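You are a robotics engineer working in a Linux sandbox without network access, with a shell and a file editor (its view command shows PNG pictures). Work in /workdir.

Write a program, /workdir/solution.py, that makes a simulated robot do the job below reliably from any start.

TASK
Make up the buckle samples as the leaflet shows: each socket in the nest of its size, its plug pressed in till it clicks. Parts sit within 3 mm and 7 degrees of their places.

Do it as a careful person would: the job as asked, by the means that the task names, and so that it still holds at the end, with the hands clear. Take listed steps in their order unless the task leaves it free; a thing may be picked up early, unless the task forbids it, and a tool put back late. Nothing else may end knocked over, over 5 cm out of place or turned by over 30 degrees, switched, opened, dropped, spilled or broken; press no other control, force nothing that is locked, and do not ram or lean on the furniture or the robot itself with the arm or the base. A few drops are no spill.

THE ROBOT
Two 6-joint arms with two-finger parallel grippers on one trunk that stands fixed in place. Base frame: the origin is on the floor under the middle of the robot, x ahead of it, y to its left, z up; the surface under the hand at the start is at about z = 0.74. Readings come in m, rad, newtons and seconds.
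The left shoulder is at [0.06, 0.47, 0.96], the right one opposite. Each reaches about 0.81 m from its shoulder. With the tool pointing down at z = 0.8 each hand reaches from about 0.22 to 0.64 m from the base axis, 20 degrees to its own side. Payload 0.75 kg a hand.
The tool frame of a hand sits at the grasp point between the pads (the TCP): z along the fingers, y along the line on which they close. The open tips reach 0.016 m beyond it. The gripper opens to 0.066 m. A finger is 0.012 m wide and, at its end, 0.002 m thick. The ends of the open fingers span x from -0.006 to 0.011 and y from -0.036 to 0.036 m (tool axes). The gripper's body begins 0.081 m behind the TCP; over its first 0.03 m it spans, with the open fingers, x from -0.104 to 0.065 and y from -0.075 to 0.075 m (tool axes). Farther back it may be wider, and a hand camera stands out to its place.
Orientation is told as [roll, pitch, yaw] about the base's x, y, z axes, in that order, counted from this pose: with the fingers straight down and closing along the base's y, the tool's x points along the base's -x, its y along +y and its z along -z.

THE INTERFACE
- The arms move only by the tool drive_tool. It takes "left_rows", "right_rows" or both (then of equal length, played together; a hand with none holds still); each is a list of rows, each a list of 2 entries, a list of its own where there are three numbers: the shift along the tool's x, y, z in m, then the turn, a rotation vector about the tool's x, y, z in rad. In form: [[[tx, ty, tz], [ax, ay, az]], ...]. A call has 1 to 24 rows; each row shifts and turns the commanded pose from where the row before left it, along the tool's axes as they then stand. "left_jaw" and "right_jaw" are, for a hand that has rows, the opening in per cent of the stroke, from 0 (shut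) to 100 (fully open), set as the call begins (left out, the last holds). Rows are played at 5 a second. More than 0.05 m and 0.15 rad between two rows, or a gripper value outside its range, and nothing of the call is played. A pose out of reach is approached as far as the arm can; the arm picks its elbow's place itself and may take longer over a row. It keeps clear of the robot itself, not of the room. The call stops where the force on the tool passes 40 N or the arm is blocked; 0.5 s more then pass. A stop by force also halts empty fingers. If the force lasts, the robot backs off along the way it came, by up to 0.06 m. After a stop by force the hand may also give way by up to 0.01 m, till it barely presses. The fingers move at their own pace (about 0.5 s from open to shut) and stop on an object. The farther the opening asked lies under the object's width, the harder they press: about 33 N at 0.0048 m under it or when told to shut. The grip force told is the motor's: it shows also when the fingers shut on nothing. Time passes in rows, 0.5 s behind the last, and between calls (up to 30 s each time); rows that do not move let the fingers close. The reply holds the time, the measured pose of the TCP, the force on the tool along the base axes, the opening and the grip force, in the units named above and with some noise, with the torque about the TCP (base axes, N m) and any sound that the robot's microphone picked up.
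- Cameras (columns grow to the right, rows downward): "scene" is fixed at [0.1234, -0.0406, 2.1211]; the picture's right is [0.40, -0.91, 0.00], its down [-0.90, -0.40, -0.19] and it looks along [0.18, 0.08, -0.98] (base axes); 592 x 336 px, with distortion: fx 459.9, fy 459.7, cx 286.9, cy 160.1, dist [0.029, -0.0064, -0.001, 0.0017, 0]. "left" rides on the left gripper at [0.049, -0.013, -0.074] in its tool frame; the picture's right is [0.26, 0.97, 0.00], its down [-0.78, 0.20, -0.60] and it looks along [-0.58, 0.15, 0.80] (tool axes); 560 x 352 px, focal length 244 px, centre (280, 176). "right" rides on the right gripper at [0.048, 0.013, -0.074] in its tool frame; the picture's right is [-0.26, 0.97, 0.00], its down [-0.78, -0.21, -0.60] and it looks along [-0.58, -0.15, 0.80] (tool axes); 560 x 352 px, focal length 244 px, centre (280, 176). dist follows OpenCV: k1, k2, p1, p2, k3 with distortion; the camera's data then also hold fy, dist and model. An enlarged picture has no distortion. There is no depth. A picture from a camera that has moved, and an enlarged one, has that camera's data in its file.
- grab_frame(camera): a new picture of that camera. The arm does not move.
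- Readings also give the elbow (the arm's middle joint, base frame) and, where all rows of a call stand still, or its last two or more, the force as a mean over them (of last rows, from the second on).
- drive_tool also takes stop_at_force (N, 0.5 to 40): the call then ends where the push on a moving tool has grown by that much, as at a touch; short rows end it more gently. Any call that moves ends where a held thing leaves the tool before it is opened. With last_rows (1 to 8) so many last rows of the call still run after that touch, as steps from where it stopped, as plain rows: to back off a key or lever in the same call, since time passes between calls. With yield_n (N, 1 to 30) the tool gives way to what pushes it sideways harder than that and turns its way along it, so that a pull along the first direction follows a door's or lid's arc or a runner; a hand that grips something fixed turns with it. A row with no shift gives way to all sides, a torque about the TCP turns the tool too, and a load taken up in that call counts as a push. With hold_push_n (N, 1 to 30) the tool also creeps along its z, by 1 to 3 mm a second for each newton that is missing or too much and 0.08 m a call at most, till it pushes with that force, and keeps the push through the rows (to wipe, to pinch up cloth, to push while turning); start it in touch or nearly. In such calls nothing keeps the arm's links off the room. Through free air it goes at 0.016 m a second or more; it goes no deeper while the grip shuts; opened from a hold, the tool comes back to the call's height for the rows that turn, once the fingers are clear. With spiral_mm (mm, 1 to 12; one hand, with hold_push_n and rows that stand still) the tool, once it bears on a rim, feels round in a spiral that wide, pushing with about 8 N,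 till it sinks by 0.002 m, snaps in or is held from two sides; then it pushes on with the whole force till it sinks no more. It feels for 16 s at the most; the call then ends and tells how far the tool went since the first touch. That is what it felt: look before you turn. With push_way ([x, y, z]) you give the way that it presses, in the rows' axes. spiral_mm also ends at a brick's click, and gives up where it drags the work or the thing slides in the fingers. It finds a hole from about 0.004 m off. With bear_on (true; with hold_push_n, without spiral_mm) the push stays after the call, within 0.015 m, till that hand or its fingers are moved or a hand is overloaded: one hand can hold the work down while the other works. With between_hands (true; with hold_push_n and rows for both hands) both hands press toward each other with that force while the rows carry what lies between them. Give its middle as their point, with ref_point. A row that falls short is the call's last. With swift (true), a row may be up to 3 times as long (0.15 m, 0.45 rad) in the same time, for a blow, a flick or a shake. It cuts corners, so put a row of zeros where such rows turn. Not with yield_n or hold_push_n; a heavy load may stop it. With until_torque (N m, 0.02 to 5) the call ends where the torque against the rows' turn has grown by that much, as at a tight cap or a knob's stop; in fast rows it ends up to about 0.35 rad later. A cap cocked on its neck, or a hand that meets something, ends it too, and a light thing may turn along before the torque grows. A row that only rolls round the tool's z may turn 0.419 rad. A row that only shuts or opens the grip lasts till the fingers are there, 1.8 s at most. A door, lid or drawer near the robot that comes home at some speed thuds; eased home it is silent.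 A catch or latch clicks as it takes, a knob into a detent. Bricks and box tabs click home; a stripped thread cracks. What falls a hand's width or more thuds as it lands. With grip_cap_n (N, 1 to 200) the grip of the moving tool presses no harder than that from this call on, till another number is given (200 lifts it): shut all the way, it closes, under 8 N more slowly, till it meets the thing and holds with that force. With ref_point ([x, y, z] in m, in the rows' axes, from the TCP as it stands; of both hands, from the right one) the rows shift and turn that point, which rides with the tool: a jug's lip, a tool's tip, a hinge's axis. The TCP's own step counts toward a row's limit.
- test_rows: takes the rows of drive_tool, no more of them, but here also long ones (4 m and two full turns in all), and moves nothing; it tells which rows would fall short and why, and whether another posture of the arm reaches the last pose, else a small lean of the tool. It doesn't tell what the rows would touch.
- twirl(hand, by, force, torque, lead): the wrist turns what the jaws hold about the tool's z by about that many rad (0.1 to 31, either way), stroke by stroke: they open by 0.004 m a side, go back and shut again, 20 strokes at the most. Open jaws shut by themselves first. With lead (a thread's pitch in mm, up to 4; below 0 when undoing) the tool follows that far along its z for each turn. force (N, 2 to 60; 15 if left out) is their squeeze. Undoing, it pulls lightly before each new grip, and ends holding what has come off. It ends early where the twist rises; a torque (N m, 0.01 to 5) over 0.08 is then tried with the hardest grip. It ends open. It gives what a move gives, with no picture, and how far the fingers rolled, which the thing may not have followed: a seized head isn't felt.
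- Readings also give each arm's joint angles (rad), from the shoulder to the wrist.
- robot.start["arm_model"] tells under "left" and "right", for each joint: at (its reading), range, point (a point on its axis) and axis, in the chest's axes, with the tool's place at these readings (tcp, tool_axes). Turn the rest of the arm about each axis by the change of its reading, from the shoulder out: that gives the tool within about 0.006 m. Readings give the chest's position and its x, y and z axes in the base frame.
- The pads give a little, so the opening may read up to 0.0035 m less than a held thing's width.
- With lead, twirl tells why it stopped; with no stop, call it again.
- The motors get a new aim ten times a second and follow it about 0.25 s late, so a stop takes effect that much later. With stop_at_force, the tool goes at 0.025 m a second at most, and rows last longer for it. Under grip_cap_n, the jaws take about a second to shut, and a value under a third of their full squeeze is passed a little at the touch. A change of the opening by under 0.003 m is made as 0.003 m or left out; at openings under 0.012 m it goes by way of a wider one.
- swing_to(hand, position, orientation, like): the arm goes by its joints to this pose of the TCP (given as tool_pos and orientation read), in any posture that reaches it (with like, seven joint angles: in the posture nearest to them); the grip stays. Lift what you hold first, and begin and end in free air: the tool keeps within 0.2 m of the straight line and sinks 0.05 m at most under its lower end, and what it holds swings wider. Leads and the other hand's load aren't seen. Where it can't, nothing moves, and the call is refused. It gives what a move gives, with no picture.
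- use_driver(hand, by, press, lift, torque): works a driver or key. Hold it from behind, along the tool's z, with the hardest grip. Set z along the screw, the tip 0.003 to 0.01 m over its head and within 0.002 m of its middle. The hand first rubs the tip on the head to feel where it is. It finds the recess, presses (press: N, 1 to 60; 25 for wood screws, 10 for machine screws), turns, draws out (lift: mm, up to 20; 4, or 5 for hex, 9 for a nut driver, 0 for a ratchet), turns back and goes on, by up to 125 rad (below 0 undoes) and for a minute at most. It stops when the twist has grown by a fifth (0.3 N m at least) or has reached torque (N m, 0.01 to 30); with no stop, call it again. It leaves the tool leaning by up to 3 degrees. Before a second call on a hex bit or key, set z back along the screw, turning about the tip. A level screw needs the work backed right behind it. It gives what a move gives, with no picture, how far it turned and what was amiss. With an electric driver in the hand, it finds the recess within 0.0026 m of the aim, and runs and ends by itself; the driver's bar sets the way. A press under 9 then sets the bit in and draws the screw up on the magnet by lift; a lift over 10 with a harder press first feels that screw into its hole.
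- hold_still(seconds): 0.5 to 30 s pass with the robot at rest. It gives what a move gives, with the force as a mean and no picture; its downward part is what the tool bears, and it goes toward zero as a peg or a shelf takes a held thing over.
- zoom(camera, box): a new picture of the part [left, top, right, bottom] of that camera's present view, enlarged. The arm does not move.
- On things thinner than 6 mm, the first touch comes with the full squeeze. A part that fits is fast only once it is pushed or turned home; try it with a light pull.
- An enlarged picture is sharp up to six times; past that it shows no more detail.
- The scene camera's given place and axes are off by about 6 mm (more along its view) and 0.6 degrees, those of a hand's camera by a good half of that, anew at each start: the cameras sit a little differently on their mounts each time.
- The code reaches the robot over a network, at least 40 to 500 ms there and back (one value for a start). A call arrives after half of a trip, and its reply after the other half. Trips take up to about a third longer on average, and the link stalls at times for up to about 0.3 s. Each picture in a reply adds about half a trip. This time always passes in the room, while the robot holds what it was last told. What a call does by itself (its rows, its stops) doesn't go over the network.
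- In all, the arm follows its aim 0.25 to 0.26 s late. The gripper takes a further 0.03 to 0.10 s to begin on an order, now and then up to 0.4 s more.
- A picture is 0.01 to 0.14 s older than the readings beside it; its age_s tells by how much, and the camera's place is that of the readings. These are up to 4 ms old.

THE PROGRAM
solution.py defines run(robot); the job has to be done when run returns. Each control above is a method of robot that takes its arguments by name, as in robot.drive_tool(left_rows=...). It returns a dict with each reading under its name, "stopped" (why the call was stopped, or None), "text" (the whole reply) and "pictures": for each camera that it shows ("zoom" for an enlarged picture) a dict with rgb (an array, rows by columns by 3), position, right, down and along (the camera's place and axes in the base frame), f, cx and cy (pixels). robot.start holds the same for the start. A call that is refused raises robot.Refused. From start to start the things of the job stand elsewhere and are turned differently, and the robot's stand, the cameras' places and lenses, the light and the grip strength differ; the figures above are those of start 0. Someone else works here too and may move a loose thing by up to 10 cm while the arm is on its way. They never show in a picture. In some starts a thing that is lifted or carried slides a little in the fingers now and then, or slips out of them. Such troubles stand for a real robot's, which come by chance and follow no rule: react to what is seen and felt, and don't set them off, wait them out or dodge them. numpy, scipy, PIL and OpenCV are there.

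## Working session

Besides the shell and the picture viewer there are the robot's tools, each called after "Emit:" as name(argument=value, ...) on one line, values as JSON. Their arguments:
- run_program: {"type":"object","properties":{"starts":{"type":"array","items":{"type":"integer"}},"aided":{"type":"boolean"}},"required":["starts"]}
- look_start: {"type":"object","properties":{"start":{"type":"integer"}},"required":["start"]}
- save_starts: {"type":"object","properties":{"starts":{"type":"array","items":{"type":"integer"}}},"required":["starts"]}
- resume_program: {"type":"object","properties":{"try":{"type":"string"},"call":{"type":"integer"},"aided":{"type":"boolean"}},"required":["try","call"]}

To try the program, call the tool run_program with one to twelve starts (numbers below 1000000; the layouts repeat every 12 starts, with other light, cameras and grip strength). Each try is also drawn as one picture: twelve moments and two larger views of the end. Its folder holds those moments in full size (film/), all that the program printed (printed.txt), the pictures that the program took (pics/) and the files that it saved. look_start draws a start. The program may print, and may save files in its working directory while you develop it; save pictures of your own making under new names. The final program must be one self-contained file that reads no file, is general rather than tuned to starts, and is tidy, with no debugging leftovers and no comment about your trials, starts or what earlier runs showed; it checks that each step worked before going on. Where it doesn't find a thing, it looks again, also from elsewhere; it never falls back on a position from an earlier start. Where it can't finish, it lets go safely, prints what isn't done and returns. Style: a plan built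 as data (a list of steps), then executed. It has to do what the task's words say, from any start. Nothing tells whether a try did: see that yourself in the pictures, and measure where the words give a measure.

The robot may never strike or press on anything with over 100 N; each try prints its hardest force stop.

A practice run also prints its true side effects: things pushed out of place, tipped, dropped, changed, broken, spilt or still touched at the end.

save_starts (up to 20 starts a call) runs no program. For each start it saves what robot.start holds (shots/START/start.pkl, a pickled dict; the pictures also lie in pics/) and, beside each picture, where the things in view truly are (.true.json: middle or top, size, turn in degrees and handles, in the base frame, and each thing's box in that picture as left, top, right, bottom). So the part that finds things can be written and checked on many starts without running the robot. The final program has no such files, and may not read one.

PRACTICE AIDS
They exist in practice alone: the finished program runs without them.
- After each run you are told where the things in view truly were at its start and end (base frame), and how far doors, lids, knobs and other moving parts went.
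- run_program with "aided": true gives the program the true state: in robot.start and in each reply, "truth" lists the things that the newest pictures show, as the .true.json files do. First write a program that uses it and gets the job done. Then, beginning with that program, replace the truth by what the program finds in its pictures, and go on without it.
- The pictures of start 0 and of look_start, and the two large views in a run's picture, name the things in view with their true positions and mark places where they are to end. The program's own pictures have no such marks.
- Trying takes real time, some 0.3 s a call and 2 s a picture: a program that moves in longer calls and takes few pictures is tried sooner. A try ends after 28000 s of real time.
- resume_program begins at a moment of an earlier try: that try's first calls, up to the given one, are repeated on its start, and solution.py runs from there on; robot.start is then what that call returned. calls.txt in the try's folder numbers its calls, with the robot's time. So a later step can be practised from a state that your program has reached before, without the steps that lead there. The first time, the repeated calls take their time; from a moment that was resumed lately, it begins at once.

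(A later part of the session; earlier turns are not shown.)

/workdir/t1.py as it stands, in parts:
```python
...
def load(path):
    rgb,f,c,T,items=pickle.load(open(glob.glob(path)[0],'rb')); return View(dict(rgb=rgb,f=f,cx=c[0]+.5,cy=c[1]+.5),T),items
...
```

```bash
cd /workdir; cat src/j_job.py
```

```text
# ------------------------------------------------------------------ the job

SEEN_WELL = 0.5
PAD_FRAME = pose(p=PAD)
NEAR_PADS = np.array([1.2 * MM] * 3 + [0.02] * 3)
AHEAD_OF_PADS = [100, 0, 440, 214]
LOOKOUTS = ((0.42, 0.3), (0.55, 0.1), (0.55, -0.1), (0.42, -0.3), (0.35, -0.05))
AIMS = MM * np.array([(0, -1.5), (0, -2), (0, -0.5), (1.2, -1.5), (-1.2, -1.5), (0, -3), (0, 0.5)])


def back_from(T, distance):
    return T @ pose(p=(0, 0, -distance))


def postures_facing(arm, point, heights, steepness):
    """Easy postures, drawn at random, in which the hand is within heights and its camera sees a point."""
    rng = np.random.default_rng(1)
    bearing = np.arctan2(*(point - arm.shoulder)[1::-1])
    q = rng.uniform((bearing - 0.3, -0.2, 0.7, -0.9, 0.5, -2.2), (bearing + 0.3, 1.0, 2.0, 0.9, 1.7, 2.2), (30000, 6))
    tools = arm.forward(q)
    low = lowest(tools, hand_points(FULL_OPENING, coarse=True)[0])
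    sight = unit(point - (tools @ arm.mount)[:, :3, 3])
    ahead = np.sum(sight * (tools @ arm.mount @ pose(rot(0, 0.25)))[:, :3, 2], axis=1)
    facing = (ahead > 0.95) & (sight[:, 2] < -steepness)
    return q[facing & (low > heights[0]) & (low < heights[1]) & (tools[:, 0, 3] < 0.6)][:80]


class Bench:
    """The two arms, the things on the table and the ways of handling them."""

    def __init__(self, robot):
        self.robot = robot
        self.arms = [Arm(robot, hand) for hand in HANDS]
        self.fixture = Thing("fixture", fixture_shape())
        self.leaflet = Thing("leaflet", block_shape((40, 460, 320), []))
        self.trunk = Thing("trunk", block_shape((400, 1200, 300), []))
        self.trunk.pose = pose(p=(TRUNK_FRONT, 0, TRUNK_TOP) - self.trunk.shape.size * (0.5, 0, 0.5))
        self.holders = [Thing(kind + " holder", holder_shape(kind)) for kind in ("socket", "plug")]
        self.parts = {f"{colour} {kind}": Thing(f"{colour} {kind}", shape(colour)) for colour in WEBBING
                      for kind, shape in (("socket", socket_shape), ("plug", plug_shape))}
        self.placed, self.latched, self.done = set(), set(), set()
        self.failed = {part: [] for part in self.parts.values()}
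        self.fixture_in_scene = None
        self.surveyor = None

    @property
    def things(self):
        everything = [self.fixture, self.leaflet, self.trunk, *self.holders, *self.parts.values()]
        return [thing for thing in everything if thing.pose is not None]

    @property
    def correction(self):
        """What takes the scene camera's given place to its true one."""
        return np.eye(4) if self.fixture_in_scene is None else self.fixture.pose @ inv(self.fixture_in_scene)

    def goal(self, part):
        """The pose in which a part belongs."""
        floor = (FIXTURE_SIZE[2] / 2 - NEST_DEPTH) * MM
        rise = part.shape.size[2] / 2
        if part.kind == "plug":
            rise = self.socket_of(part).shape.size[2] + HEAD * MM - rise
        return self.fixture.pose @ pose(p=(nest_centres()[part.colour] * MM, NEST_LINE * MM, floor + rise))

    def socket_of(self, part):
        return self.parts[part.colour + " socket"]

    def planner(self, part):
        return Planner(self.arms, part, self.goal(part), self.things, self.failed[part])

    # -- looking from above

    def park(self, but=None):
        """Take the hands out of the way and out of the scene camera's view."""
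        for arm in self.arms:
            if arm is not but and np.abs(arm.joints - home_angles(arm)).max() > 0.1:
                travel(arm, home_angles(arm) + arm.offsets, self.things)
                with suppress(self.robot.Refused):
                    arm.swing(home_angles(arm))

    def overviews(self):
        """Views from above, with what hides parts of them: the scene camera's, then the hand cameras'."""
        self.park()
        yield Overview(tiled_pictures(self.robot, "scene"), self.correction), []
        for x, y in LOOKOUTS:
            arm = self.arms[y < 0]
            self.park(but=arm)
            for posture in postures_facing(arm, np.array([x, y, TABLE_Z]), (0.93, 1.0), 0.8)[:1]:
                travel(arm, posture, self.things, **arm.jaws(FULL_OPENING))
                pictures = tiled_pictures(self.robot, arm.hand)
                view = Overview(pictures, arm.tool @ arm.mount @ inv(camera_pose(pictures[0])))
                yield view, [apply(arm.tool, hull) for hull in fingers_shape(arm.opening / MM).hulls]

    def take_stock(self, view, hiding, least):
        """Find in a view from above whatever has no pose yet."""
        for holder in self.holders:
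            fits = find_block(view, holder.shape, "wood") if holder.pose is None else []
            if fits and fits[0].score > 1.1:
                holder.pose = fits[0].pose
        blocks = [block for block in [self.fixture, *self.holders] if block.pose is not None]
        known = [part.corners for part in self.parts.values() if part.pose is not None]
        unknown = find_leaflet(view, self.leaflet, self.fixture) | view.covered_by(known, 2) | view.covered_by(hiding, 12)
        for colour in WEBBING:
            sought = [part for part in self.parts.values() if part.colour == colour and part.pose is None]
            if sought:
                blind = (colour == "white") & view.covered_by([self.fixture.corners], 1)
                find_parts(view, sought, blocks, unknown | blind, least)

    def survey(self, sought=None):
        """Look afresh where the loose things are, and go on looking till the one sought is found."""
        self.park()
        for thing in {self.leaflet, *self.holders, *self.parts.values()} - self.placed:
            thing.pose = None
        for least in (0.85, 0.55):
            for view, hiding in self.overviews():
                self.take_stock(view, hiding, least)
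                if sought is None or sought.pose is not None:
                    return
        raise Setback(f"the {sought.name} is nowhere to be seen")

    # -- looking from the hands

    def covers(self, arm, target):
        """Solids, in the tool's axes, that may hide a thing from the hand's camera."""
        solids = fingers_shape(arm.opening / MM).solids
        if arm.held and arm.held.part is not target:
            solids = solids + placed(arm.held.part.shape.solids, arm.held.pose)
        if target.pose is not None:
            solids = solids + [thing.box(arm.tool) for thing in self.things if thing not in (target, self.leaflet, self.trunk)
                               and box_distance(thing.centre, target) < 0.06 + thing.shape.size.max() / 2
                               and (target is not self.fixture or thing.kind != "holder")]
        return solids

    def see(self, arm, thing, box=None, learn=True, rivals=()):
        """The pose of a thing as the hand's camera shows it, or None if it is not there.
        Rivals are other poses that it may have, in its own axes."""
        expected = seen, _, doubt = self.surveyor.expect(arm, thing)
        border = 0.008 + 3 * np.sqrt(np.diag(doubt)[:3].max())
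        view = arm.look(picture_box(arm, apply(seen, thing.shape.corners), border) if box is None else box)
        covers = self.covers(arm, thing)
        fit = search_pose(thing.shape, [view], seen, doubt, covers)
        to_beat = fit.score + 0.1
        for rival in rivals if fit.score < 0.75 else ():
            back = adjoint(inv(rival))
            other = search_pose(thing.shape, [view], seen @ rival, back @ doubt @ back.T, covers)
            if other.score > to_beat:
                fit, learn, to_beat = other, False, other.score
        if fit.score < (0.8 if thing is self.fixture else 1) * SEEN_WELL or fit.count < 50:
            return None
        if learn:
            self.surveyor.learn(expected, fit)
        return arm.tool @ fit.pose

    def see_held(self, arm):
        """Find how the part sits in the fingers. It is thought to have moved far only where that fits
        the picture clearly better."""
        part, T, grasp = arm.held
        view = arm.look(picture_box(arm, apply(T, part.shape.corners), 0.012))
        covers = self.covers(arm, part)
        fit = fit_pose(part.shape, [view], T, T, doubt_about(T, PAD_FRAME, (0.7, 0.4, 0.7), (0.8, 2, 0.8)), covers)
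        for play in (1, 2):
            doubt = doubt_about(T, PAD_FRAME, (2 * play, 0.6, 2 * play), play * np.array([2, 6, 2]))
            wide = search_pose(part.shape, [view], T, doubt, covers, 32 * play, 10)
            fit = wide if wide.score > fit.score + 0.04 else fit
            if fit.score > 0.7:
                break
        if fit.score < 0.3:
            raise Setback(f"the {part.name} is not in the hand as it should be")
        arm.held = Grip(part, fit.pose, grasp)

    def see_mouth(self, arm, part):
        """The pose in which the held part belongs, from where its nest or its socket is now seen."""
        fixture = self.see(arm, self.fixture, AHEAD_OF_PADS)
        goal = self.goal(part) if fixture is None else fixture @ inv(self.fixture.pose) @ self.goal(part)
        if part.kind == "socket":
            return goal
        socket = self.socket_of(part)
        upright = goal @ inv(self.goal(part)) @ self.goal(socket)
        T = inv(arm.tool) @ upright @ inv(self.goal(socket)) @ socket.pose
        view = arm.look(picture_box(arm, apply(T, socket.shape.corners), 0.008))
        fit = search_pose(socket.shape, [view], T, nested_doubt(socket, socket), self.covers(arm, socket))
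        if fit.score > SEEN_WELL and fit.count > 50:
            T = fit.pose
        mouth = apply(arm.tool @ T, socket.shape.size * (0, 0, 0.5))
        return shifted(goal, mouth - apply(upright, socket.shape.size * (0, 0, 0.5)))

    # -- handling

    def hover(self, part, pick):
        """Bring the open hand over a part."""
        self.park(but=pick.arm)
        high = lookout(pick.arm, back_from(part.pose @ pick.grasp.pose, 0.04), part.centre, self.things)
        travel(pick.arm, pick.arm.inverse(high), self.things, **pick.arm.jaws(FULL_OPENING))

    def locate(self, arm, part, rivals=()):
        T = self.see(arm, part, rivals=rivals)
        if T is None:
            raise Setback(f"the {part.name} is no longer where it was")
        part.pose, part.doubt = T, level_doubt(T, 1, 1, 0.5, 0.5)

    def come_near(self, part, pick):
        """Bring the hand down to just short of a part and find the part once more."""
        tools = [back_from(part.pose @ pick.grasp.pose, back) for back in (0.04, 0.022)]
        pick.arm.glide(*tools, step=0.01, **pick.arm.jaws(pick.opening))
        self.locate(pick.arm, part)
        return part.pose @ pick.grasp.pose

    def move(self, part, choose):
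        """Look for a part, choose a pick and carry it out; it is chosen anew if the part lies otherwise than it seemed."""
        self.survey(part)
        for _ in range(3):
            pick, seemed = choose(self.planner(part)), part.pose
            if not pick.arm:
                raise Setback(f"the {part.name} cannot be gripped")
            self.failed[part].append(pick)
            self.hover(part, pick)
            self.locate(pick.arm, part, other_stances(part))
            if gap(seemed, part.pose)[1] < 20 * DEG:
                break
        if pick.slid is not None:
            return self.slide(part, pick)
        self.take(part, pick)
        (self.insert if pick.grasp.final else self.set_down)(pick.arm)
        self.failed[part].pop()

    def slide(self, part, pick):
        """Set the fingertips on a part that lies flat and draw it over the table."""
        arm, tool = pick.arm, self.come_near(part, pick)
        arm.glide(shifted(tool, 5 * MM * UP), step=4 * MM)
        arm.home_in(shifted(tool, 5 * MM * UP), PAD_FRAME, NEAR_PADS, 3)
        arm.follow(arm.line([tool], 2 * MM), forces=-3 * UP)
        arm.follow(arm.line(pick.slid, 3 * MM), forces=-5 * UP)
        arm.ease(0 * UP)
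        self.lift(arm)

    def take(self, part, pick):
        """Grip a part, lift it and see how it sits."""
        arm, grasp, tool = pick.arm, pick.grasp, self.come_near(part, pick)
        for back, tries in ((0.012, 3), (0, 4)):
            arm.glide(back_from(tool, back), step=4 * MM)
            arm.home_in(back_from(tool, back), PAD_FRAME, NEAR_PADS, tries)
        if gap(tool @ PAD_FRAME, arm.tool @ PAD_FRAME)[0] > 4.5 * MM:
            raise Setback(f"the {arm.hand} hand did not get round the {part.name}")
        hold = inv(arm.tool) @ part.pose
        arm.set_jaws(0, 5)
        if not -4 * MM < arm.opening - part.shape.size[np.argmax(np.abs(hold[1, :3]))] < 12 * MM:
            raise Setback(f"the {arm.hand} hand missed the {part.name}")
        hold[1, 3] -= apply(hold, apply(grasp.pose, PAD))[1]
        arm.held, part.pose = Grip(part, hold, grasp), None
        self.lift(arm)
        self.see_held(arm)

    def lift(self, arm):
        """Raise the hand, straight up if the arm reaches there."""
        above = shifted(arm.tool, RISE * UP)
        arm.glide(above if arm.inverse(above)[2] > 0.5 else raised(arm, arm.tool), step=5 * MM)

    def carry(self, arm, tool):
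        """Take what the hand holds over the other things and down to a tool pose."""
        travel(arm, arm.inverse(raised(arm, tool)), self.things)
        arm.glide(tool, step=0.01)
        if arm.lost_hold():
            raise Setback(f"the {arm.held.part.name} slipped out")

    def let_go(self, arm, room):
        arm.held = None
        arm.set_jaws(arm.opening + room)
        arm.glide(back_from(arm.tool, 0.035), step=6 * MM)

    def set_down(self, arm):
        """Put the held part on a free bit of the table from which it can go on."""
        part, _, grasp = arm.held
        place = self.planner(part).parking(arm, grasp.pose, grasp.width)[1]
        if place is None:
            raise Setback(f"there is no place for the {part.name}")

        def lowered(height):
            tool = place @ inv(arm.held.pose)
            if not arm.allows(arm.inverse(np.array([tool, shifted(tool, RISE * UP)]))).all():
                tool = place @ grasp.pose
            return shifted(tool, UP * (TABLE_Z + height - lowest(tool, outline_of(arm, False)[0])))

        self.carry(arm, lowered(0.02))
        with suppress(Setback):
            self.see_held(arm)
        arm.glide(lowered(0.006), step=4 * MM)
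        arm.glide(lowered(-2.5 * MM), step=2 * MM, free=False)
        self.let_go(arm, 14 * MM)

    def feed(self, arm, way):
        """Work the held part into its nest or socket until it is home, looking anew before each try."""
        part = arm.held.part
        for x, y in AIMS:
            arm.glide(way.tool(x, y, 7 * MM), step=4 * MM)
            self.see_held(arm)
            way.aim_at(self.see_mouth(arm, part))
            if way.enter(x, y) and way.press_home():
                return
            way.back_out()
        raise Setback(f"the {part.name} did not go in")

    def insert(self, arm):
        """Take the held part to its nest or socket, put it in and let go. One that leaves the fingers
        on the way in is first looked for there."""
        part, socket = arm.held.part, self.socket_of(arm.held.part)
        way = handiest_feed(arm, self.planner(part))
        self.carry(arm, way.tool(0, 0, 0.02))
        self.see_held(arm)
        way.aim_at(self.see_mouth(arm, part))
        self.done.discard(socket)
        try:
            self.feed(arm, way)
        except Setback:
            if not arm.lost_hold():
                raise
        else:
            self.latched.add(part)
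        if part is not socket:
            self.done.add(socket)
        part.pose = self.goal(part)
        self.placed.add(part)
        self.let_go(arm, 8 * MM)
        self.confirm(arm, part)

    def confirm(self, arm, part):
        """See that a part which was let go stands in its nest or socket. It is done if it is home there."""
        socket, goal = self.socket_of(part), self.goal(part)
        loose = part is not socket and part not in self.latched
        part.pose, part.doubt = shifted(goal, 3 * MM * loose * UP), nested_doubt(part, socket, 4 if loose else 0.5)
        self.see(arm, self.fixture, AHEAD_OF_PADS)
        T = self.see(arm, part, learn=False)
        if T is None or gap(T, goal)[0] > (20 if loose else 4.5) * MM:
            raise Setback(f"the {part.name} is not in its place")
        if loose:
            part.pose = T
            return
        lean = np.clip(pose_step(inv(goal) @ T)[3], -0.06, 0.06) if part is socket else 0
        pivot = pose(p=(0, 0, NEST_DEPTH * MM / 2 - part.shape.size[2] / 2))
        part.pose = goal @ pivot @ pose(rot(0, lean)) @ inv(pivot)
        self.done.add(part)

    def finish(self, part):
        """Look again at a part that was let go in its place, and press on a plug that has not clicked."""
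        touches = self.planner(part).touches(apply(part.pose, part.shape.size * (0, 0, 0.5)), 0.0)
        if not touches:
            raise Setback(f"the {part.name} is out of reach")
        pick = touches[0][0]
        arm = pick.arm
        self.failed[part].append(pick)
        self.hover(part, pick)
        try:
            self.confirm(arm, part)
        except Setback:
            if part not in self.latched:
                part.pose = None
                self.placed.discard(part)
                self.done.discard(self.socket_of(part))
            raise
        if part not in self.done:
            tool = self.come_near(part, pick)
            arm.glide(shifted(tool, 4 * MM * UP), step=4 * MM)
            arm.home_in(shifted(tool, 4 * MM * UP), PAD_FRAME, NEAR_PADS, 4)
            arm.clicked = False
            with suppress(Setback):
                arm.follow(arm.line([tool], 2 * MM), forces=-4 * UP)
                push(arm, tool, (10, 15, 20, 25, 30, 35))
            if arm.clicked:
                self.latched.add(part)
            arm.ease(0 * UP)
            self.lift(arm)

    def recover(self):
        """After a setback: put down what is still held, and clear the hands."""
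        for arm in self.arms:
            for _ in range(3):
                if arm.held and not arm.lost_hold():
                    with suppress(Setback, self.robot.Refused):
                        self.lift(arm)
                        self.set_down(arm)
            if np.abs(arm.joints - home_angles(arm)).max() > 0.1:
                with suppress(Setback, self.robot.Refused):
                    self.let_go(arm, 8 * MM)

    # -- the steps of the plan

    def find_fixture(self):
        for arm in self.arms:
            with suppress(self.robot.Refused):
                arm.swing(home_angles(arm))
        for view, hiding in self.overviews():
            fits = find_block(view, self.fixture.shape, "white", 10)
            if fits and fits[0].score > 0.9:
                break
        else:
            raise Setback("the fixture is nowhere to be seen")
        shown = fits[0].pose
        self.fixture.pose = shifted(shown, UP * (TABLE_Z + self.fixture.shape.size[2] / 2 - shown[2, 3]))
        self.fixture.doubt = level_doubt(shown, 20, 4) if hiding else level_doubt(shown, 11, 0.7)
        self.fixture_in_scene = None if hiding else shown
        self.surveyor = Surveyor(self.arms, self.fixture)
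        self.survey()

    def calibrate(self):
        """Let each hand see the fixture from several postures, to learn the errors of its joint readings."""
        for arm in self.arms:
            ends = apply(self.fixture.pose, [(-0.08, 0, 0), (0, 0, 0), (0.08, 0, 0)])
            point = min(ends, key=lambda end: np.linalg.norm(end - arm.shoulder))
            postures = list(postures_facing(arm, point, (SAFE_Z + 0.005, SAFE_Z + 0.05), 0.6))
            mounted, seen = False, 0
            while seen < 3:
                if not postures:
                    raise Setback(f"the {arm.hand} hand cannot find the fixture")
                gains = [np.linalg.slogdet(self.surveyor.leverage(arm, q, self.fixture)[2])[1] for q in postures]
                travel(arm, postures.pop(int(np.argmax(gains))), self.things, **arm.jaws(FULL_OPENING))
                mounted = mounted or calibrate_mount(arm)
                seen += mounted and self.see(arm, self.fixture, [0, 0, *HAND_PICTURE]) is not None
            self.park()
        self.surveyor.pin_fixture()

    def gets_harder(self, part):
        """Whether a part is much easier to fetch now than once the parts before it stand in the fixture."""
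        earlier = list(takewhile(lambda other: other is not part, self.parts.values()))
        later = [thing for thing in self.things if thing not in earlier]
        for other in earlier:
            later.append(Thing(other.name, other.shape))
            later[-1].pose = self.goal(other)
        cost = Planner(self.arms, part, self.goal(part), later).pick().cost
        return cost > 7 and self.planner(part).detour(cost - 1).arm is not None

    def clear_way(self):
        """Fetch out the parts that the finished buckles would shut in."""
        self.survey()
        for part in self.parts.values():
            for _ in range(3):
                if part.pose is None or not self.gets_harder(part):
                    break
                self.move(part, Planner.detour)
                self.survey(part)

    def seat(self, name):
        """Bring a part to its place, by way of handier spots if need be."""
        part = self.parts[name]
        if part.kind == "plug":
            self.seat(self.socket_of(part).name)
        for _ in range(8):
            if part in self.done:
                return
            if part in self.placed:
                self.finish(part)
            else:
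                self.move(part, Planner.pick)
        raise Setback(f"the {name} did not come home")


def other_stances(part):
    """Poses, in a socket's own axes, in which it looks much the same from above."""
    poses = part.pose @ np.array([pose(rot(1, turn * DEG)) for turn in (90, 180, 270)])
    poses = shifted(poses, np.outer(part.corners[:, 2].min() - lowest(poses, part.shape.corners), UP))
    return [inv(part.pose) @ T for T in poses if part.kind == "socket" and T[2, 2] > -0.5]


def nested_doubt(part, socket, height_mm=0.5):
    """Covariance of a part in its nest, where it can lean a little."""
    below = part.shape.size[2] / 2 if part is socket else socket.shape.size[2] + HEAD * MM - part.shape.size[2] / 2
    return doubt_about(np.eye(4), pose(p=(0, 0, NEST_DEPTH * MM / 2 - below)), (0.5, 0.5, height_mm), (2.5, 0.6, 0.6))


# ------------------------------------------------------------------ the plan

Step = namedtuple("Step", "action arguments words needed", defaults=[True])
ATTEMPTS = 6


def make_plan():
    plan = [Step("find_fixture", (), "finding the fixture"),
            Step("calibrate", (), "calibrating the arms"),
            Step("clear_way", (), "fetching out parts that would be shut in", needed=False)]
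    for colour, width in WEBBING.items():
        plan += [Step("seat", (colour + " socket",), f"the {colour} socket into the {width} mm nest"),
                 Step("seat", (colour + " plug",), f"the {colour} plug into its socket")]
    return plan + [Step("park", (), "clearing the hands")]


def carry_out(bench, step):
    """Try a step until it has worked, recovering from each setback; tells whether it did."""
    for _ in range(ATTEMPTS):
        try:
            getattr(bench, step.action)(*step.arguments)
            return True
        except (Setback, bench.robot.Refused) as setback:
            print(f"Setback at {step.words}: {setback}.")
            bench.recover()
    return False


def run(robot):
    bench, plan = Bench(robot), make_plan()
    for number, step in enumerate(plan):
        if not carry_out(bench, step) and step.needed:
            with suppress(Setback, robot.Refused):
                bench.park()
            print("Not done: " + "; ".join(left.words for left in plan[number:]) + ".")
            return
    print("All five buckles are made up.")
```

```bash
cd /workdir; cat src/i_feed.py tail.py; cat eb.py; cat t5.py; cat dev.py; cat ed.py
```

```text
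# ------------------------------------------------------------------ putting a part in

SLANTS = {"socket": (5, 3), "plug": (10, 7, 4)}
NEAR_MOUTH = np.array([1.0 * MM, 0.8 * MM, 1.5 * MM, 0.02, 0.02, 0.012])


class Feed:
    """The way of a held part into its nest or socket, told in the axes of that mouth, with y from the near rim
    to the far one. The part goes in on a slant, its lower edge leading, and is then set upright."""

    def __init__(self, arm, goal, way_round, turn, slant):
        self.arm, self.part, self.slant = arm, arm.held.part, slant
        size = self.part.shape.size
        self.depth = size[2] - HEAD * MM if self.part.kind == "plug" else NEST_DEPTH * MM
        self.foot = pose(rot(2, turn), size * (0, 0, -0.5))
        self.to_mouth = way_round @ self.foot @ pose(p=(0, 0, self.depth))
        self.aim_at(goal)

    def aim_at(self, goal):
        self.mouth = goal @ self.to_mouth

    def awkwardness(self, things):
        tools = np.array([self.tool(0, 0, -5 * MM), self.tool(0, 0, -self.depth / 2, 0.5)])
        left = room_left(tools, *hand_points(round(self.arm.opening, 3)), things)
        return min(50, strain(self.arm, tools, exact=True).sum()) + 2000 * max(0, 0.002 - left) - 25 * self.slant

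    def tool(self, x, y, z, slant=1.0):
        """The tool pose that brings the part's foot to a point, with a share of the slant."""
        return self.mouth @ pose(rot(0, -slant * self.slant), (x, y, z)) @ inv(self.arm.held.pose @ self.foot)

    def miss(self):
        """Where the part's foot is."""
        return (inv(self.mouth) @ self.arm.tool @ self.arm.held.pose @ self.foot)[:3, 3]

    def go(self, points, forces):
        """Lead the foot through points, pushing with a force in each; gives where it has got to."""
        path = self.arm.inverse(np.array([self.tool(*point) for point in points]))
        self.arm.follow(path, forces=np.asarray(forces) @ self.mouth[:3, :3].T)
        return self.miss()

    def slide_in(self, x, y):
        """For the nest, which stands firm: slide over the rim to the far wall, then rise against that wall."""
        shares = np.r_[np.zeros(4), np.arange(1, 11) / 10, np.ones(4)]
        heights = np.r_[2, 0.5, -1, -1.5, np.linspace(-1.8, -4.5, 10), -5.5, -6.5, -7.5, -8.5] * MM
        _, y, z = self.go([(x, y + 3.5 * MM * share, z) for share, z in zip(shares, heights)],
                          [(0, 2 * share, -3 * min(1, 3 * share)) for share in shares])
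        if z > -4 * MM:
            self.go([(x, y, z - 4 * MM * share, 1 - 1.4 * share) for share in np.arange(1, 9) / 8], [(0, 1.5, -3)] * 8)

    def dab_in(self, x, y):
        """For a socket, which would be dragged over: dab at the rim, a little farther across each time."""
        at, sideways = self.miss() * (1, 1, 0), np.zeros(2)
        for step in range(8):
            spot, top = np.array([x, y + 1.1 * MM * step]), at[2] + 0.8 * MM
            over = [(*at[:2], top), (*(at[:2] + spot) / 2, top)]
            down = [(*spot, at[2] - depth * MM) for depth in (-0.4, 0.5, 1.3, 2.2, 3)]
            at = self.go(over + down, np.outer((0, 0, 0, 0.2, 0.4, 0.7, 1), (*sideways, -2)))
            if at[2] < -3.3 * MM or at[1] > 5.5 * MM:
                break
            sideways = np.clip(sideways + 250 * (spot - at[:2]), -1.5, 1.5)

    def enter(self, x, y):
        """Try once to get in, beginning over a point; tells whether the foot has sunk into the mouth."""
        self.arm.home_in(self.tool(x, y, 3.5 * MM), self.arm.held.pose @ self.foot, NEAR_MOUTH, 4)
        (self.dab_in if self.part.kind == "plug" else self.slide_in)(x, y)
        x, y, z = self.miss()
        return z < -3.3 * MM and abs(x) < 4.5 * MM and -3.5 * MM < y < 7 * MM

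    def press_home(self):
        """Set the part upright and press it down; tells whether it has clicked, or stands on the nest's floor."""
        arm = self.arm
        x, y, z = self.miss() * (1, 0.4, 1)
        tools = [self.tool(x, y, z - 2 * MM, 0.5), self.tool(x, y, z - 4 * MM, 0),
                 self.tool(x, y, min(z - 5 * MM, -self.depth), 0)]
        arm.clicked = False
        arm.follow(arm.line(tools, 2.5 * MM), forces=-4 * UP)
        with suppress(Setback):
            push(arm, tools[-1], (10, 15, 20, 25, 30) if self.part.kind == "plug" else (10,))
        arm.ease(-2 * UP)
        return arm.clicked if self.part.kind == "plug" else self.miss()[2] < 4.5 * MM - self.depth

    def back_out(self):
        self.arm.glide(shifted(self.arm.tool, (4 * MM - self.miss()[2]) * UP), step=2.5 * MM)


def handiest_feed(arm, planner):
    part, _, grasp = arm.held
    way_round = inv(planner.goal) @ planner.ending(arm, grasp.pose, grasp.width)[1]
    feeds = [Feed(arm, planner.goal, way_round, turn, slant * DEG) for turn in (0, np.pi) for slant in SLANTS[part.kind]]
    return min(feeds, key=lambda feed: feed.awkwardness(planner.things))


def push(arm, tool, forces):
    """Press straight down along a tool pose, harder and harder, until a click is heard."""
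    for force in takewhile(lambda _: not arm.clicked, forces):
        sunk = apply(arm.tool, PAD)[2] - apply(tool, PAD)[2]
        aim = arm.inverse(shifted(tool, (sunk - 2 * MM) * UP))
        arm.follow([aim] * 4, forces=np.outer(force - np.array([4, 2, 0, 0]), -UP))


# ==== DEV LOGGING (not part of the final program)
import pickle as _pk, time as _tm
_LOG=open('log.txt','w',buffering=1); _N=[0]; _C=[0]; _T0=_tm.time(); _B=[None]
def _fmt(s): return '[%s | %s]'%(' '.join('%.1f'%v for v in s[:3]*1000),' '.join('%.1f'%v for v in s[3:]/DEG))
def _log(*a): print('c%d'%_C[0],*a,file=_LOG)
def _overlay(view,items,covers=()):
    im=view.rgb.copy()
    for i,(shape,T) in enumerate(items):
        ids=visible_edges(shape,T,view,covers,MM)
        for p in view.project(apply(T,shape.points[ids]))[0]:
            cv2.circle(im,tuple(int(v) for v in np.round(p*8)),5,[(255,255,0),(255,0,255),(0,255,0),(0,255,255)][i%4],-1,cv2.LINE_8,3)
    return im
def _name(shape):
    b=_B[0]
    return next((t.name for t in [b.fixture,*b.parts.values()] if t.shape is shape),'fingers') if b else '?'
_depth=[0]
def _spy(fn,tag):
    def f(shape,views,*a,**k):
        _depth[0]+=1
        try: r=fn(shape,views,*a,**k)
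        finally: _depth[0]-=1
        if not _depth[0] and not isinstance(views[0],Overview):
            prior,cov,covers=(a[0],a[1],a[2] if len(a)>2 else ()) if tag=='search' else (a[1],a[2],a[3])
            _N[0]+=1; n=_name(shape); v=views[0]; who=sys._getframe(1).f_code.co_name
            cv2.imwrite('v%03d_%s.jpg'%(_N[0],n.replace(' ','_')),_overlay(v,[(shape,r.pose)],covers)[:,:,::-1],[cv2.IMWRITE_JPEG_QUALITY,92])
            _pk.dump(dict(png=cv2.imencode('.png',v.rgb)[1],f=v.f,centre=v.centre,T=v.T,name=n,prior=prior,cov=cov,covers=covers,fit=r.pose,who=who),open('v%03d.pkl'%_N[0],'wb'))
            _log('   v%d'%_N[0],who,tag,n,'%.2f'%r.score,r.count,_fmt(pose_step(inv(prior)@r.pose)))
        return r
    return f
import sys
search_pose=_spy(search_pose,'search'); fit_pose=_spy(fit_pose,'fit')
def _pd(arm,t):
    q=arm.inverse(t); return '[%d %s q %s]'%(round(np.degrees(np.arccos(np.clip(-t[2,2],-1,1)))),'lo' if t[2,0]<0 else 'hi',' '.join('%.2f'%v for v in q[1:]))
def _wrap(cls,name,before=None,after=None):
    fn=getattr(cls,name,None)
    if not fn: return
    def f(self,*a,**k):
        if before: before(self,*a,**k)
        t=_tm.process_time()
        try: r=fn(self,*a,**k)
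        except Exception as e:
            if cls is Bench: _log('!!',name,type(e).__name__,str(e)[:200])
            raise
        if after: after(self,r,_tm.process_time()-t,*a,**k)
        return r
    setattr(cls,name,f)
def _picked(pl,p,t):
    if not p.arm: return _log('PICK',pl.part.name,'none t%.1f'%t)
    G=p.grasp.pose; ax=int(np.argmax(np.abs(G[:3,1])))
    _log('PICK',pl.part.name,p.arm.hand,'EFZ'[ax],'skew%d op+%d'%(round(np.degrees(np.arccos(min(1,abs(G[ax,1]))))),round((p.opening-p.grasp.width)*1000)),_pd(p.arm,pl.part.pose@G),
         _pd(p.arm,pl.ending(p.arm,G,p.grasp.width)[1]@G) if p.grasp.final else 'fetch' if p.slid is None else 'slide to %s'%apply(p.slid[-1],PAD).round(3),'c%.1f t%.1f'%(p.cost,t),'at',pl.part.centre.round(3),'up',int(np.argmax(np.abs(pl.part.pose[2,:3]))))
_wrap(Bench,'hover',before=lambda b,part,p:_picked(b.planner(part),p,0))
def _stock(b,r,t,view,*a):
    _N[0]+=1; cv2.imwrite('v%03d_top.jpg'%_N[0],_overlay(view,[(x.shape,x.pose) for x in b.things if x is not b.trunk])[:,:,::-1])
    _log('v%d stock t%.1f'%(_N[0],t),'missing',[x.name for x in [*b.holders,*b.parts.values()] if x.pose is None],'low',[(x.name,'%.2f'%x.merit) for x in b.parts.values() if x.pose is not None and x not in b.placed and getattr(x,'merit',2)<1.02])
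_wrap(Bench,'take_stock',after=_stock)
_wrap(Bench,'__init__',before=lambda b,*a:_B.__setitem__(0,b))
_wrap(Bench,'calibrate',after=lambda b,*a:_log('offsets',[(x.offsets*1000).round().tolist() for x in b.arms],b.fixture.centre.round(4)))
for _n in ('take','set_down','insert','recover','let_go','seat','slide','finish','confirm','clear_way','inspect'):
    _wrap(Bench,_n,before=lambda b,*a,_n=_n,**k:_log('--',_n,*[x for x in a if isinstance(x,str)],'real %d cpu %d'%(_tm.time()-_T0,_tm.process_time())))
_wrap(Arm,'set_jaws',after=lambda a,r,t,o,*x:_log('  jaws %.1f -> %.1f, %.0f N'%(o*1e3,a.opening*1e3,a.reply[a.hand+'_grasp_force'])))
def _homed(a,r,t,goal,point,*x): _log('  home_in',_fmt(pose_step(inv(goal@point)@a.tool@point)))
_wrap(Arm,'home_in',after=_homed)
def _followed(a,r,t,path,**k):
    if k.get('forces') is not None:
        fr=sys._getframe(2); m=getattr(fr.f_locals.get('self') or sys._getframe(3).f_locals.get('self'),'miss',None)
        _log('  forced',np.reshape(k['forces'],(-1,3))[-1].round(1),'miss',(m()*1e3).round(1) if callable(m) else a.tool[:3,3].round(4),'read',a.reply[a.hand+'_ft_force'],'CLICK' if a.clicked else '')
_wrap(Arm,'follow',after=_followed)
_TR={}
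def _seen_held(b,r,t,arm):
    tr=arm.reply.get('truth') or []
    for x in (tr['things'] if isinstance(tr,dict) else tr):
        if x['name'].replace(' buckle','')==arm.held.part.name:
            T=arm.tool@arm.held.pose; _log('  TILT',arm.held.part.name,'est %.1f'%np.degrees(np.arccos(T[2,2])),'true',x.get('tilt'))
_wrap(Bench,'see_held',after=_seen_held)
_wrap(Feed,'enter',after=lambda w,r,t,*a:_log('  ENTER',r,'slant %d'%round(w.slant/DEG)))
_wrap(Feed,'press_home',after=lambda w,r,t,*a:_log('  PRESSED',r))
def _truth(r):
    tr=r.get('truth') or []
    for t in (tr['things'] if isinstance(tr,dict) else tr):
        n=t['name'].replace(' buckle',''); p=np.array(t['centre']); a=t.get('yaw') or 0
        held=_B[0] and any(x.held and x.held.part.name==n for x in _B[0].arms)
        if n in _TR and not held and (np.linalg.norm(p-_TR[n][0])>0.0016 or abs((a-_TR[n][1]+180)%360-180)>4): _log('  TRUE',n,p.round(4),a,'tilt',t.get('tilt'))
        if not held: _TR[n]=(p,a)
def _odd(n,r):
    for l in r['text'].split('\n'):
        if not re.match(r'(left_|right_|time_s|chest|heard|stop|left joints|right joints)',l) and n!='zoom': _log('  TEXT',l[:260])
import re
_TRACE=open('trace.txt','w',buffering=1)
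def _trace(n,k,r):
    for a in (_B[0].arms if _B[0] else []):
        if a.hand+'_rows' in k or k.get('hand')==a.hand:
            f=lambda v,d=3:' '.join('%.*f'%(d,x) for x in v)
            print('c%d'%_C[0],a.hand[0],len(k.get(a.hand+'_rows',[])),'q',f(np.delete(r[a.hand+'_joint angles'],2)*a.signs),'p',f(r[a.hand+'_tool_pos']),'F',f(r[a.hand+'_ft_force'],0),'w %.1f'%(r[a.hand+'_grip_width']*1e3),file=_TRACE)
class _Robot:
    def __init__(s,r): s.r=r; s.start=r.start; s.Refused=r.Refused
    def __getattr__(s,n):
        def f(**k):
            _C[0]+=1; r=getattr(s.r,n)(**k)
            if 'heard' in r['text']: _log('  HEARD',r['text'].split('heard')[1][:60].replace('\n',' '))
            _odd(n,r); _truth(r); _trace(n,k,r)
            if r.get('stopped'): _log('  STOPPED',r['stopped'])
            return r
        return f
def _save(b,*a):
    allt=[b.fixture,b.leaflet,*b.holders,*b.parts.values()]
    _pk.dump(dict(things={t.name:(t.pose,t.doubt) for t in allt},sets={k:[p.name for p in getattr(b,k)] for k in('placed','latched','done')},cov=b.surveyor.cov,shown=b.fixture_in_scene,
      arms=[dict(offsets=x.offsets,command=x.command,mount=x.mount,reply={k:v for k,v in x.reply.items() if k!='pictures'},held=x.held and (x.held.part.name,x.held.pose,tuple(x.held.grasp))) for x in b.arms]),open('state%d.pkl'%_C[0],'wb'))
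for _n in ('insert','move','finish','set_down'): _wrap(Bench,_n,before=_save)
def _restore(robot,folder,call):
    s=_pk.load(open(f'/workdir/runs/{folder}/state{call}.pkl','rb')); r=_Robot(robot); r.start=_pk.load(open(f'/workdir/runs/{folder}/start.pkl','rb'))
    b=Bench(r); _C[0]=call
    for t in [b.fixture,b.leaflet,*b.holders,*b.parts.values()]: t.pose,t.doubt=s['things'][t.name]
    for k,v in s['sets'].items(): setattr(b,k,{b.parts[n] for n in v})
    for x,d in zip(b.arms,s['arms']):
        x.offsets,x.command,x.mount=d['offsets'],d['command'],d['mount']; x.read(d['reply']); x.held=d['held'] and Grip(b.parts[d['held'][0]],d['held'][1],Grasp(*d['held'][2]))
    b.surveyor=Surveyor(b.arms,b.fixture); b.surveyor.cov=s['cov']; b.fixture_in_scene=s['shown']
    return b
_run=run
def run(robot):
    _pk.dump(dict(robot.start),open('start.pkl','wb')); _run(_Robot(robot)); _log('END real %d cpu %d'%(_tm.time()-_T0,_tm.process_time()))

import glob as _g
def _auto(robot):
    best=None
    for f in _g.glob('/workdir/runs/03[3-9]_start*/state*.pkl')+_g.glob('/workdir/runs/0[4-9]*_start*/state*.pkl'):
        if not any(k in f for k in _WANT): continue
        s=_pk.load(open(f,'rb'))
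        e=sum(np.abs(np.array(d['reply'][h+'_joint angles'])-robot.start[h+'_joint angles']).sum() for d,h in zip(s['arms'],HANDS))
        if best is None or e<best[0]: best=(e,f)
    f=best[1]; print(f,round(best[0],3))
    return _restore(robot,f.split('/')[-2],int(re.findall(r'state(\d+)',f)[0]))
_WANT=['033_start14/state208','033_start16/state382','033_start17/state266','033_start21/state130','033_start23/state386','033_start16/state511','033_start14/state361','033_start21/state442','033_start23/state490']
def _tilt(b,arm,socket):
    tr=arm.reply.get('truth') or []
    for t in (tr['things'] if isinstance(tr,dict) else tr):
        if t['name'].replace(' buckle','')==socket.name: return t.get('tilt')
def _true(arm,part):
    tr=arm.reply.get('truth') or []
    for t in (tr['things'] if isinstance(tr,dict) else tr):
        if t['name'].replace(' buckle','')==part.name: return np.array(t['centre'])
    return np.full(3,np.nan)
from x import *
import sys
def fresh():
    parts=[Thing(f'{c} {k}',mk(c)) for c in WEBBING for k,mk in (('socket',socket_shape),('plug',plug_shape))]
    return parts,Thing('fixture',fixture_shape()),[Thing(k+' holder',holder_shape(k)) for k in ('socket','plug')],Thing('leaflet',block_shape((40,440,320),[]))
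ims=[]
for st in map(int,sys.argv[1:]):
    d=pickle.load(open(f'runs/005_start{st}/data.pkl','rb')); t0=time.time(); pics=[d['scene']]+d['z']; P=from_truth(d['truth']); FT=fixture_at(Y0.get(st,0))
    parts,F,H,L=fresh(); v=Overview(pics,np.eye(4)); t1=time.time()
    fits=find_block(v,F.shape,'white',10); C=FT.pose@inv(fits[0].pose); v=Overview(pics,C); F.pose=FT.pose
    print(st,'fixture',['%.2f'%f.score for f in fits],fmt(pose_step(inv(FT.pose)@fits[0].pose)))
    for h in H:
        fits=find_block(v,h.shape,'wood'); print('  ',h.name,[('%.2f'%f.score,f.pose[:2,3].round(3).tolist()) for f in fits]); h.pose=fits[0].pose
    print('   true',[(t.name,t.centre[:2].tolist()) for t in furniture(st)])
    un=find_leaflet(v,L,F); t2=time.time()
    for c in WEBBING:
        find_parts(v,[p for p in parts if p.colour==c],[F]+H,un|(v.covered_by([F],1) if c=='white' else False))
    out=''
    for p in parts:
        if p.pose is None: out+=' | %s MISSING'%p.name; continue
        g=min((gap(p.pose,P[p.name].pose@U) for U in (np.eye(4),HALF_TURN)),key=lambda g:g[1]); out+=' | %.2f %.0f %.0f%s'%(p.merit,g[0]*1e3,g[1]/DEG,' BAD '+p.name if g[0]>.006 or g[1]>.17 else '')
    print('  ',out,'t %.1f %.1f %.1f'%(t1-t0,t2-t1,time.time()-t2))
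    ims.append(overlay(v,[(t.shape,t.pose) for t in parts+H+[F,L] if t.pose is not None]))
sheet(ims,'my/a.png',cols=2,w=1000,h=525)
import os; os.environ['OMP_NUM_THREADS']='1'; os.environ['OPENBLAS_NUM_THREADS']='1'
import glob,pickle,json
for _f in sorted(glob.glob('/workdir/src/*.py')): exec(compile(open(_f).read(),_f,'exec'))
from sheet import sheet
np.set_printoptions(precision=3,suppress=True,linewidth=170)
def overlay(view,items,covers=(),k=1):
    im=cv2.resize(view.rgb,None,fx=k,fy=k,interpolation=cv2.INTER_CUBIC)
    for i,(shape,T) in enumerate(items):
        ids=visible_edges(shape,T,view,covers,MM)
        for p in view.project(apply(T,shape.points[ids]))[0]:
            cv2.circle(im,tuple(int(v) for v in np.round(((p+0.5)*k-0.5)*8)),6,[(255,255,0),(255,0,255),(0,255,0),(0,255,255)][i%4],-1,cv2.LINE_8,3)
    return im
def rectify(view,T,axis,level,ur,vr,res,grid=5,gamma=0.7):
    us=np.arange(ur[0],ur[1],res); vs=np.arange(vr[1],vr[0],-res); U,V=np.meshgrid(us,vs)
    P=np.insert(np.stack([U,V],-1),axis,level,axis=-1)*MM
    im=sample(view.rgb,view.project(apply(T,P))[0]); im=(255*(im/255.)**gamma).astype('u1')
    for a in np.arange(np.ceil(ur[0]/grid)*grid,ur[1],grid):
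        x=int(round((a-ur[0])/res)); cv2.putText(im,'%d'%a,(x-8,10),0,0.33,(255,255,0))
        for b in np.arange(np.ceil(vr[0]/grid)*grid,vr[1],grid):
            cv2.circle(im,(x,int(round((vr[1]-b)/res))),1,(255,255,0),-1)
    for b in np.arange(np.ceil(vr[0]/grid)*grid,vr[1],grid): cv2.putText(im,'%d'%b,(0,int((vr[1]-b)/res)+4),0,0.33,(255,255,0))
    return im
def load_view(f):
    d=pickle.load(open(f,'rb')); rgb=cv2.imdecode(d['png'],1)
    return View(dict(rgb=rgb,f=d['f'],cx=d['centre'][0]+.5,cy=d['centre'][1]+.5),d['T']),d
def sub(f,a,b,n=1):
    f='/workdir/'+(f if '.' in f else [x for x in __import__('glob').glob('src/*.py',root_dir='/workdir') if x[4]==f][0])
    s=open(f).read(); assert a in s,(f,a); assert n==0 or s.count(a)==1,('many',a); open(f,'w').write(s.replace(a,b))
def between(f,a,b,new):
    f='/workdir/'+(f if '.' in f else [x for x in __import__('glob').glob('src/*.py',root_dir='/workdir') if x[4]==f][0])
    s=open(f).read(); i=s.index(a); j=s.index(b,i+1) if b else len(s); open(f,'w').write(s[:i]+new+s[j:])
```

```bash
cd /workdir; ls shots | wc -l; ls shots/100 shots/100/pics; python3 - <<'E'
import pickle,numpy as np,glob
rows=[]
for f in sorted(glob.glob('shots/*/start.pkl'),key=lambda f:int(f.split('/')[1])):
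    s=pickle.load(open(f,'rb')); p=s['pictures']['scene']; n=int(f.split('/')[1])
    e=np.array(p['position']); d=np.array([0.5,0,0.75])-e; el=np.degrees(np.arctan2(-d[2],np.hypot(*d[:2])))
    rows.append((el,n,e.round(2).tolist(),round(p['f']),p['rgb'].shape[:2],np.round(s['chest position'],3).tolist()))
for r in sorted(rows)[:28]: print('%.0f'%r[0],*r[1:])
print(len(rows)); E=np.array([r[2] for r in rows]); print(E.min(0),E.max(0))
print(np.percentile([r[0] for r in rows],[10,20,30,50,70,90]))
E
```

```text
92
shots/100:
pics
start.pkl

shots/100/pics:
000_left.json
000_left.png
000_left.true.json
000_right.json
000_right.png
000_right.true.json
000_scene.json
000_scene.png
000_scene.true.json
35 171 [0.26, -0.99, 1.48] 465 (336, 592) [-0.0, 0.0, 0.96]
40 153 [0.14, -0.72, 1.42] 465 (336, 592) [-0.0, -0.0, 0.96]
52 133 [-0.07, -0.78, 2.0] 440 (336, 592) [-0.0, -0.0, 0.96]
54 148 [0.29, 0.57, 1.57] 370 (336, 592) [-0.0, 0.0, 0.96]
57 100 [0.25, -0.5, 1.61] 331 (336, 592) [-0.0, -0.0, 0.96]
60 119 [0.06, -0.47, 1.87] 465 (336, 592) [0.0, -0.0, 0.96]
63 177 [0.13, -0.43, 1.85] 465 (336, 592) [-0.0, -0.0, 0.96]
65 104 [-0.07, 0.21, 2.04] 465 (336, 592) [-0.0, -0.0, 0.96]
65 167 [-0.08, -0.17, 2.05] 465 (336, 592) [-0.0, -0.0, 0.96]
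65 131 [-0.05, -0.23, 2.05] 465 (336, 592) [-0.0, -0.0, 0.96]
66 175 [0.2, -0.42, 1.92] 465 (336, 592) [-0.0, -0.0, 0.96]
66 103 [0.06, -0.48, 2.24] 465 (336, 592) [0.0, 0.0, 0.96]
67 179 [0.3, -0.37, 1.73] 447 (336, 592) [0.0, -0.0, 0.96]
67 9 [0.29, -0.36, 1.74] 395 (336, 592) [0.0, -0.0, 0.96]
67 134 [-0.05, 0.05, 2.07] 465 (336, 592) [0.0, -0.0, 0.96]
67 162 [0.13, -0.27, 1.85] 465 (336, 592) [-0.0, -0.0, 0.96]
68 116 [0.25, 0.34, 1.76] 408 (336, 592) [0.0, -0.0, 0.96]
68 109 [0.09, -0.17, 1.85] 414 (336, 592) [0.0, 0.0, 0.96]
69 160 [0.02, 0.16, 2.06] 465 (336, 592) [0.0, -0.0, 0.96]
69 128 [0.14, 0.14, 1.74] 338 (336, 592) [-0.0, 0.0, 0.96]
69 2 [0.15, -0.37, 2.08] 465 (336, 592) [0.0, 0.0, 0.96]
69 137 [0.18, -0.3, 1.92] 465 (336, 592) [0.0, -0.0, 0.96]
69 176 [0.0, -0.29, 2.29] 465 (336, 592) [0.0, -0.0, 0.96]
70 122 [0.02, -0.12, 2.09] 465 (336, 592) [0.0, 0.0, 0.96]
70 6 [0.18, 0.13, 1.7] 324 (336, 592) [-0.0, -0.0, 0.96]
70 173 [0.01, -0.02, 2.1] 465 (336, 592) [-0.0, -0.0, 0.96]
70 11 [0.27, -0.28, 1.76] 399 (336, 592) [-0.0, 0.0, 0.96]
70 123 [0.16, 0.09, 1.74] 415 (336, 592) [0.0, 0.0, 0.96]
92
[-0.08 -0.99  1.42] [0.34 0.57 2.29]
[65.41964506 68.6908747  70.46867414 72.5528083  75.38701142 78.70466049]
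```

```bash
cd /workdir; ls runs/050_start35 | head -40; ls runs/050_start35/pics | head; cat runs/050_start35/pics/$(ls runs/050_start35/pics | grep json | head -5 | tail -1) | head -c 800; cat sh.py; cat x.py | head -60
```

```text
calls.txt
film
film.png
log.txt
pics
printed.txt
solution.py
start.pkl
state103.pkl
state41.pkl
state51.pkl
state64.pkl
state77.pkl
state90.pkl
trace.txt
v001_top.jpg
v002.pkl
v002_fingers.jpg
v003.pkl
v003_fingers.jpg
v004.pkl
v004_fingers.jpg
v005.pkl
v005_fingers.jpg
v006.pkl
v006_fixture.jpg
v007.pkl
v007_fixture.jpg
v008.pkl
v008_fixture.jpg
v009.pkl
v009_fingers.jpg
v010.pkl
v010_fingers.jpg
v011.pkl
v011_fingers.jpg
v012.pkl
v012_fingers.jpg
v013.pkl
v013_fixture.jpg
000_left.json
000_left.png
000_right.json
000_right.png
000_scene.json
000_scene.png
004_zoom.json
004_zoom.png
005_zoom.json
005_zoom.png
{"position": [-0.1908, 0.3528, 1.5051], "right": [-0.6106, -0.792, 0.0], "down": [-0.5406, 0.4168, -0.7308], "along": [0.5788, -0.4462, -0.6826], "f": 743.8, "cx": 465.1, "cy": 190.3, "age_s": 0.128}import sys,glob,cv2,numpy as np
run,cols=sys.argv[1],int(sys.argv[2]); W=int(1500/cols); ims=[]
for i in sys.argv[3:]:
    f=sorted(glob.glob(f'runs/{run}/v{int(i):03d}_*.jpg'))[0] if i.isdigit() else f'runs/{run}/'+i
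    im=cv2.imread(f); im=cv2.resize(im,(W,int(W*im.shape[0]/im.shape[1])),interpolation=cv2.INTER_AREA if W<im.shape[1] else cv2.INTER_CUBIC); cv2.putText(im,i,(4,16),0,.55,(0,0,255),2); ims.append(im)
H=max(i.shape[0] for i in ims); ims=[np.pad(i,((0,H-i.shape[0]),(0,0),(0,0))) for i in ims]
while len(ims)%cols: ims.append(ims[0]*0)
cv2.imwrite('my/a.png',np.vstack([np.hstack(ims[i:i+cols]) for i in range(0,len(ims),cols)]))
# experiment helpers
from dev import *
import kin,time
def rest_at(self,T,shift_mm,turn_deg,height=None,tilt_deg=0.1):
    axis=np.argmax(np.abs(T[2,:3])); level=Rotation.from_rotvec(np.cross(T[:3,axis]*np.sign(T[2,axis]),UP)).as_matrix()@T[:3,:3]
    self.pose=pose(level,(T[0,3],T[1,3],TABLE_Z+self.shape.size[axis]/2 if height is None else height)); self.doubt=level_doubt(self.pose,shift_mm,turn_deg,0.3,tilt_deg)
Thing.rest_at=rest_at
def from_truth(truth):
    out={}
    for t in truth:
        w=t['name'].split()
        if len(w)==3 and w[1]=='buckle':
            th=Thing(w[0]+' '+w[2],(socket_shape if w[2]=='socket' else plug_shape)(w[0]))
            R=rot(2,t['yaw']*DEG)@rot(0,t['tilt']*DEG)
            th.rest_at(pose(R,t['centre']),2,2,height=t['centre'][2] if t['foot_top_z'][1]>0.8 else None,tilt_deg=1 if t['foot_top_z'][1]>0.8 else 0.1)
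            out[th.name]=th
    return out
Y0={1:-.05,9:-.05,10:-.05,5:.05,7:.05,11:.05,8:.20}
def fixture_at(y0):
    F=Thing('fixture',fixture_shape()); F.rest_at(pose(rot(2,-90*DEG),(0.534,y0,0)),5,1,tilt_deg=0.03); return F
def edge_grasp(part,alpha,flip,depth=3):
    z=np.array([0,np.sin(alpha),-np.cos(alpha)]); y=np.array([1.,0,0])*flip; R=np.c_[np.cross(y,z),y,z]
    c=np.array([0,0,part.shape.size[2]/2-(4.65 if 'socket' in part.name else 12.5)*MM])
    return pose(R,c+z*depth*MM-R@np.array([2.9,0,16])*MM)
def face_grasp(part,beta,flip,down=10):
    z=np.array([np.sin(beta),0,-np.cos(beta)]); y=np.array([0,1.,0])*flip; R=np.c_[np.cross(y,z),y,z]
    c=np.array([0,0,part.shape.size[2]/2-down*MM])
    return pose(R,c+z*4*MM-R@np.array([2.9,0,16])*MM)
def jmove(A,q):
    n=int(max(np.abs(q-A.angles).max()/0.1,gap(A.forward(q),A.tool)[0]/0.025))+2
    A.follow(A.angles+(q-A.angles)*((np.arange(n)+1)/n)[:,None])
def fmt(s): return '[%s | %s]'%(' '.join('%.2f'%v for v in s[:3]*1000),' '.join('%.2f'%v for v in s[3:]/DEG))
N=[0]
def save(view,items,covers,tag):
    N[0]+=1; cv2.imwrite('v%03d_%s.png'%(N[0],tag),overlay(view,items,covers)[:,:,::-1])
    pickle.dump((view.rgb,view.f,view.centre,view.T,[T for s,T in items]),open('v%03d_%s.pkl'%(N[0],tag),'wb'))
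def covers_of(A):
    c=fingers_shape(A.opening/MM).solids
    return c+(placed(A.held.part.shape.solids,A.held.pose) if A.held else [])
def see(A,S,thing,box=None,extra=(),learn=True):
    ex=S.expect(A,thing); v=A.look(box if box is not None else picture_box(A,apply(ex[0],thing.shape.corners),0.012)); ex=S.expect(A,thing)
    cov=covers_of(A)+list(extra); f=search_pose(thing.shape,[v],ex[0],ex[2],cov)
    save(v,[(thing.shape,f.pose)],cov,thing.name.replace(' ','_'))
    if learn: S.learn(ex,f)
    print('see',thing.name,'%.2f'%f.score,f.count,'innov',fmt(pose_step(inv(ex[0])@f.pose)),'sd',fmt(np.sqrt(np.diag(f.cov))))
    return A.tool@f.pose
def see_held(A,doubt=None):
    g=A.held; v=A.look(picture_box(A,apply(g.pose,g.part.shape.corners),0.008)); cov=fingers_shape(A.opening/MM).solids
    f=search_pose(g.part.shape,[v],g.pose,g.doubt if doubt is None else doubt,cov); save(v,[(g.part.shape,f.pose)],cov,'held')
    print('held %.2f'%f.score,f.count,'innov',fmt(pose_step(inv(g.pose)@f.pose)),'sd',fmt(np.sqrt(np.diag(f.cov))))
    A.held=Grip(g.part,f.pose,g.doubt)
def pick(A,S,part,G,width):
    pre=lambda T: T@G@pose(p=(0,0,-0.04))
    jmove(A,A.inverse(shifted(pre(part.pose),(0,0,0.06)))); A.set_jaws(0.066,1); A.glide(pre(part.pose))
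    T=see(A,S,part); A.glide(T@G@pose(p=(0,0,-0.02)),**{A.hand+'_jaw':min(100,(width+0.016)/0.066*100)})
    T=see(A,S,part); A.glide(T@G,step=0.005); ok=A.home_in(T@G,pose(p=(0.003,0,0.016)),np.r_[[0.0012]*3,[0.02]*3])
    print('at grasp',ok,fmt(pose_step(inv(T@G)@A.tool))); t0=A.tool
    A.set_jaws(0,5); print('closed',A.opening,A.reply[A.hand+'_grasp_force'],fmt(pose_step(inv(t0)@A.tool)))
    A.held=Grip(part,inv(A.tool)@T,spread(1.2,3))
    A.glide(shifted(A.tool,(0,0,0.05))); see_held(A)
```

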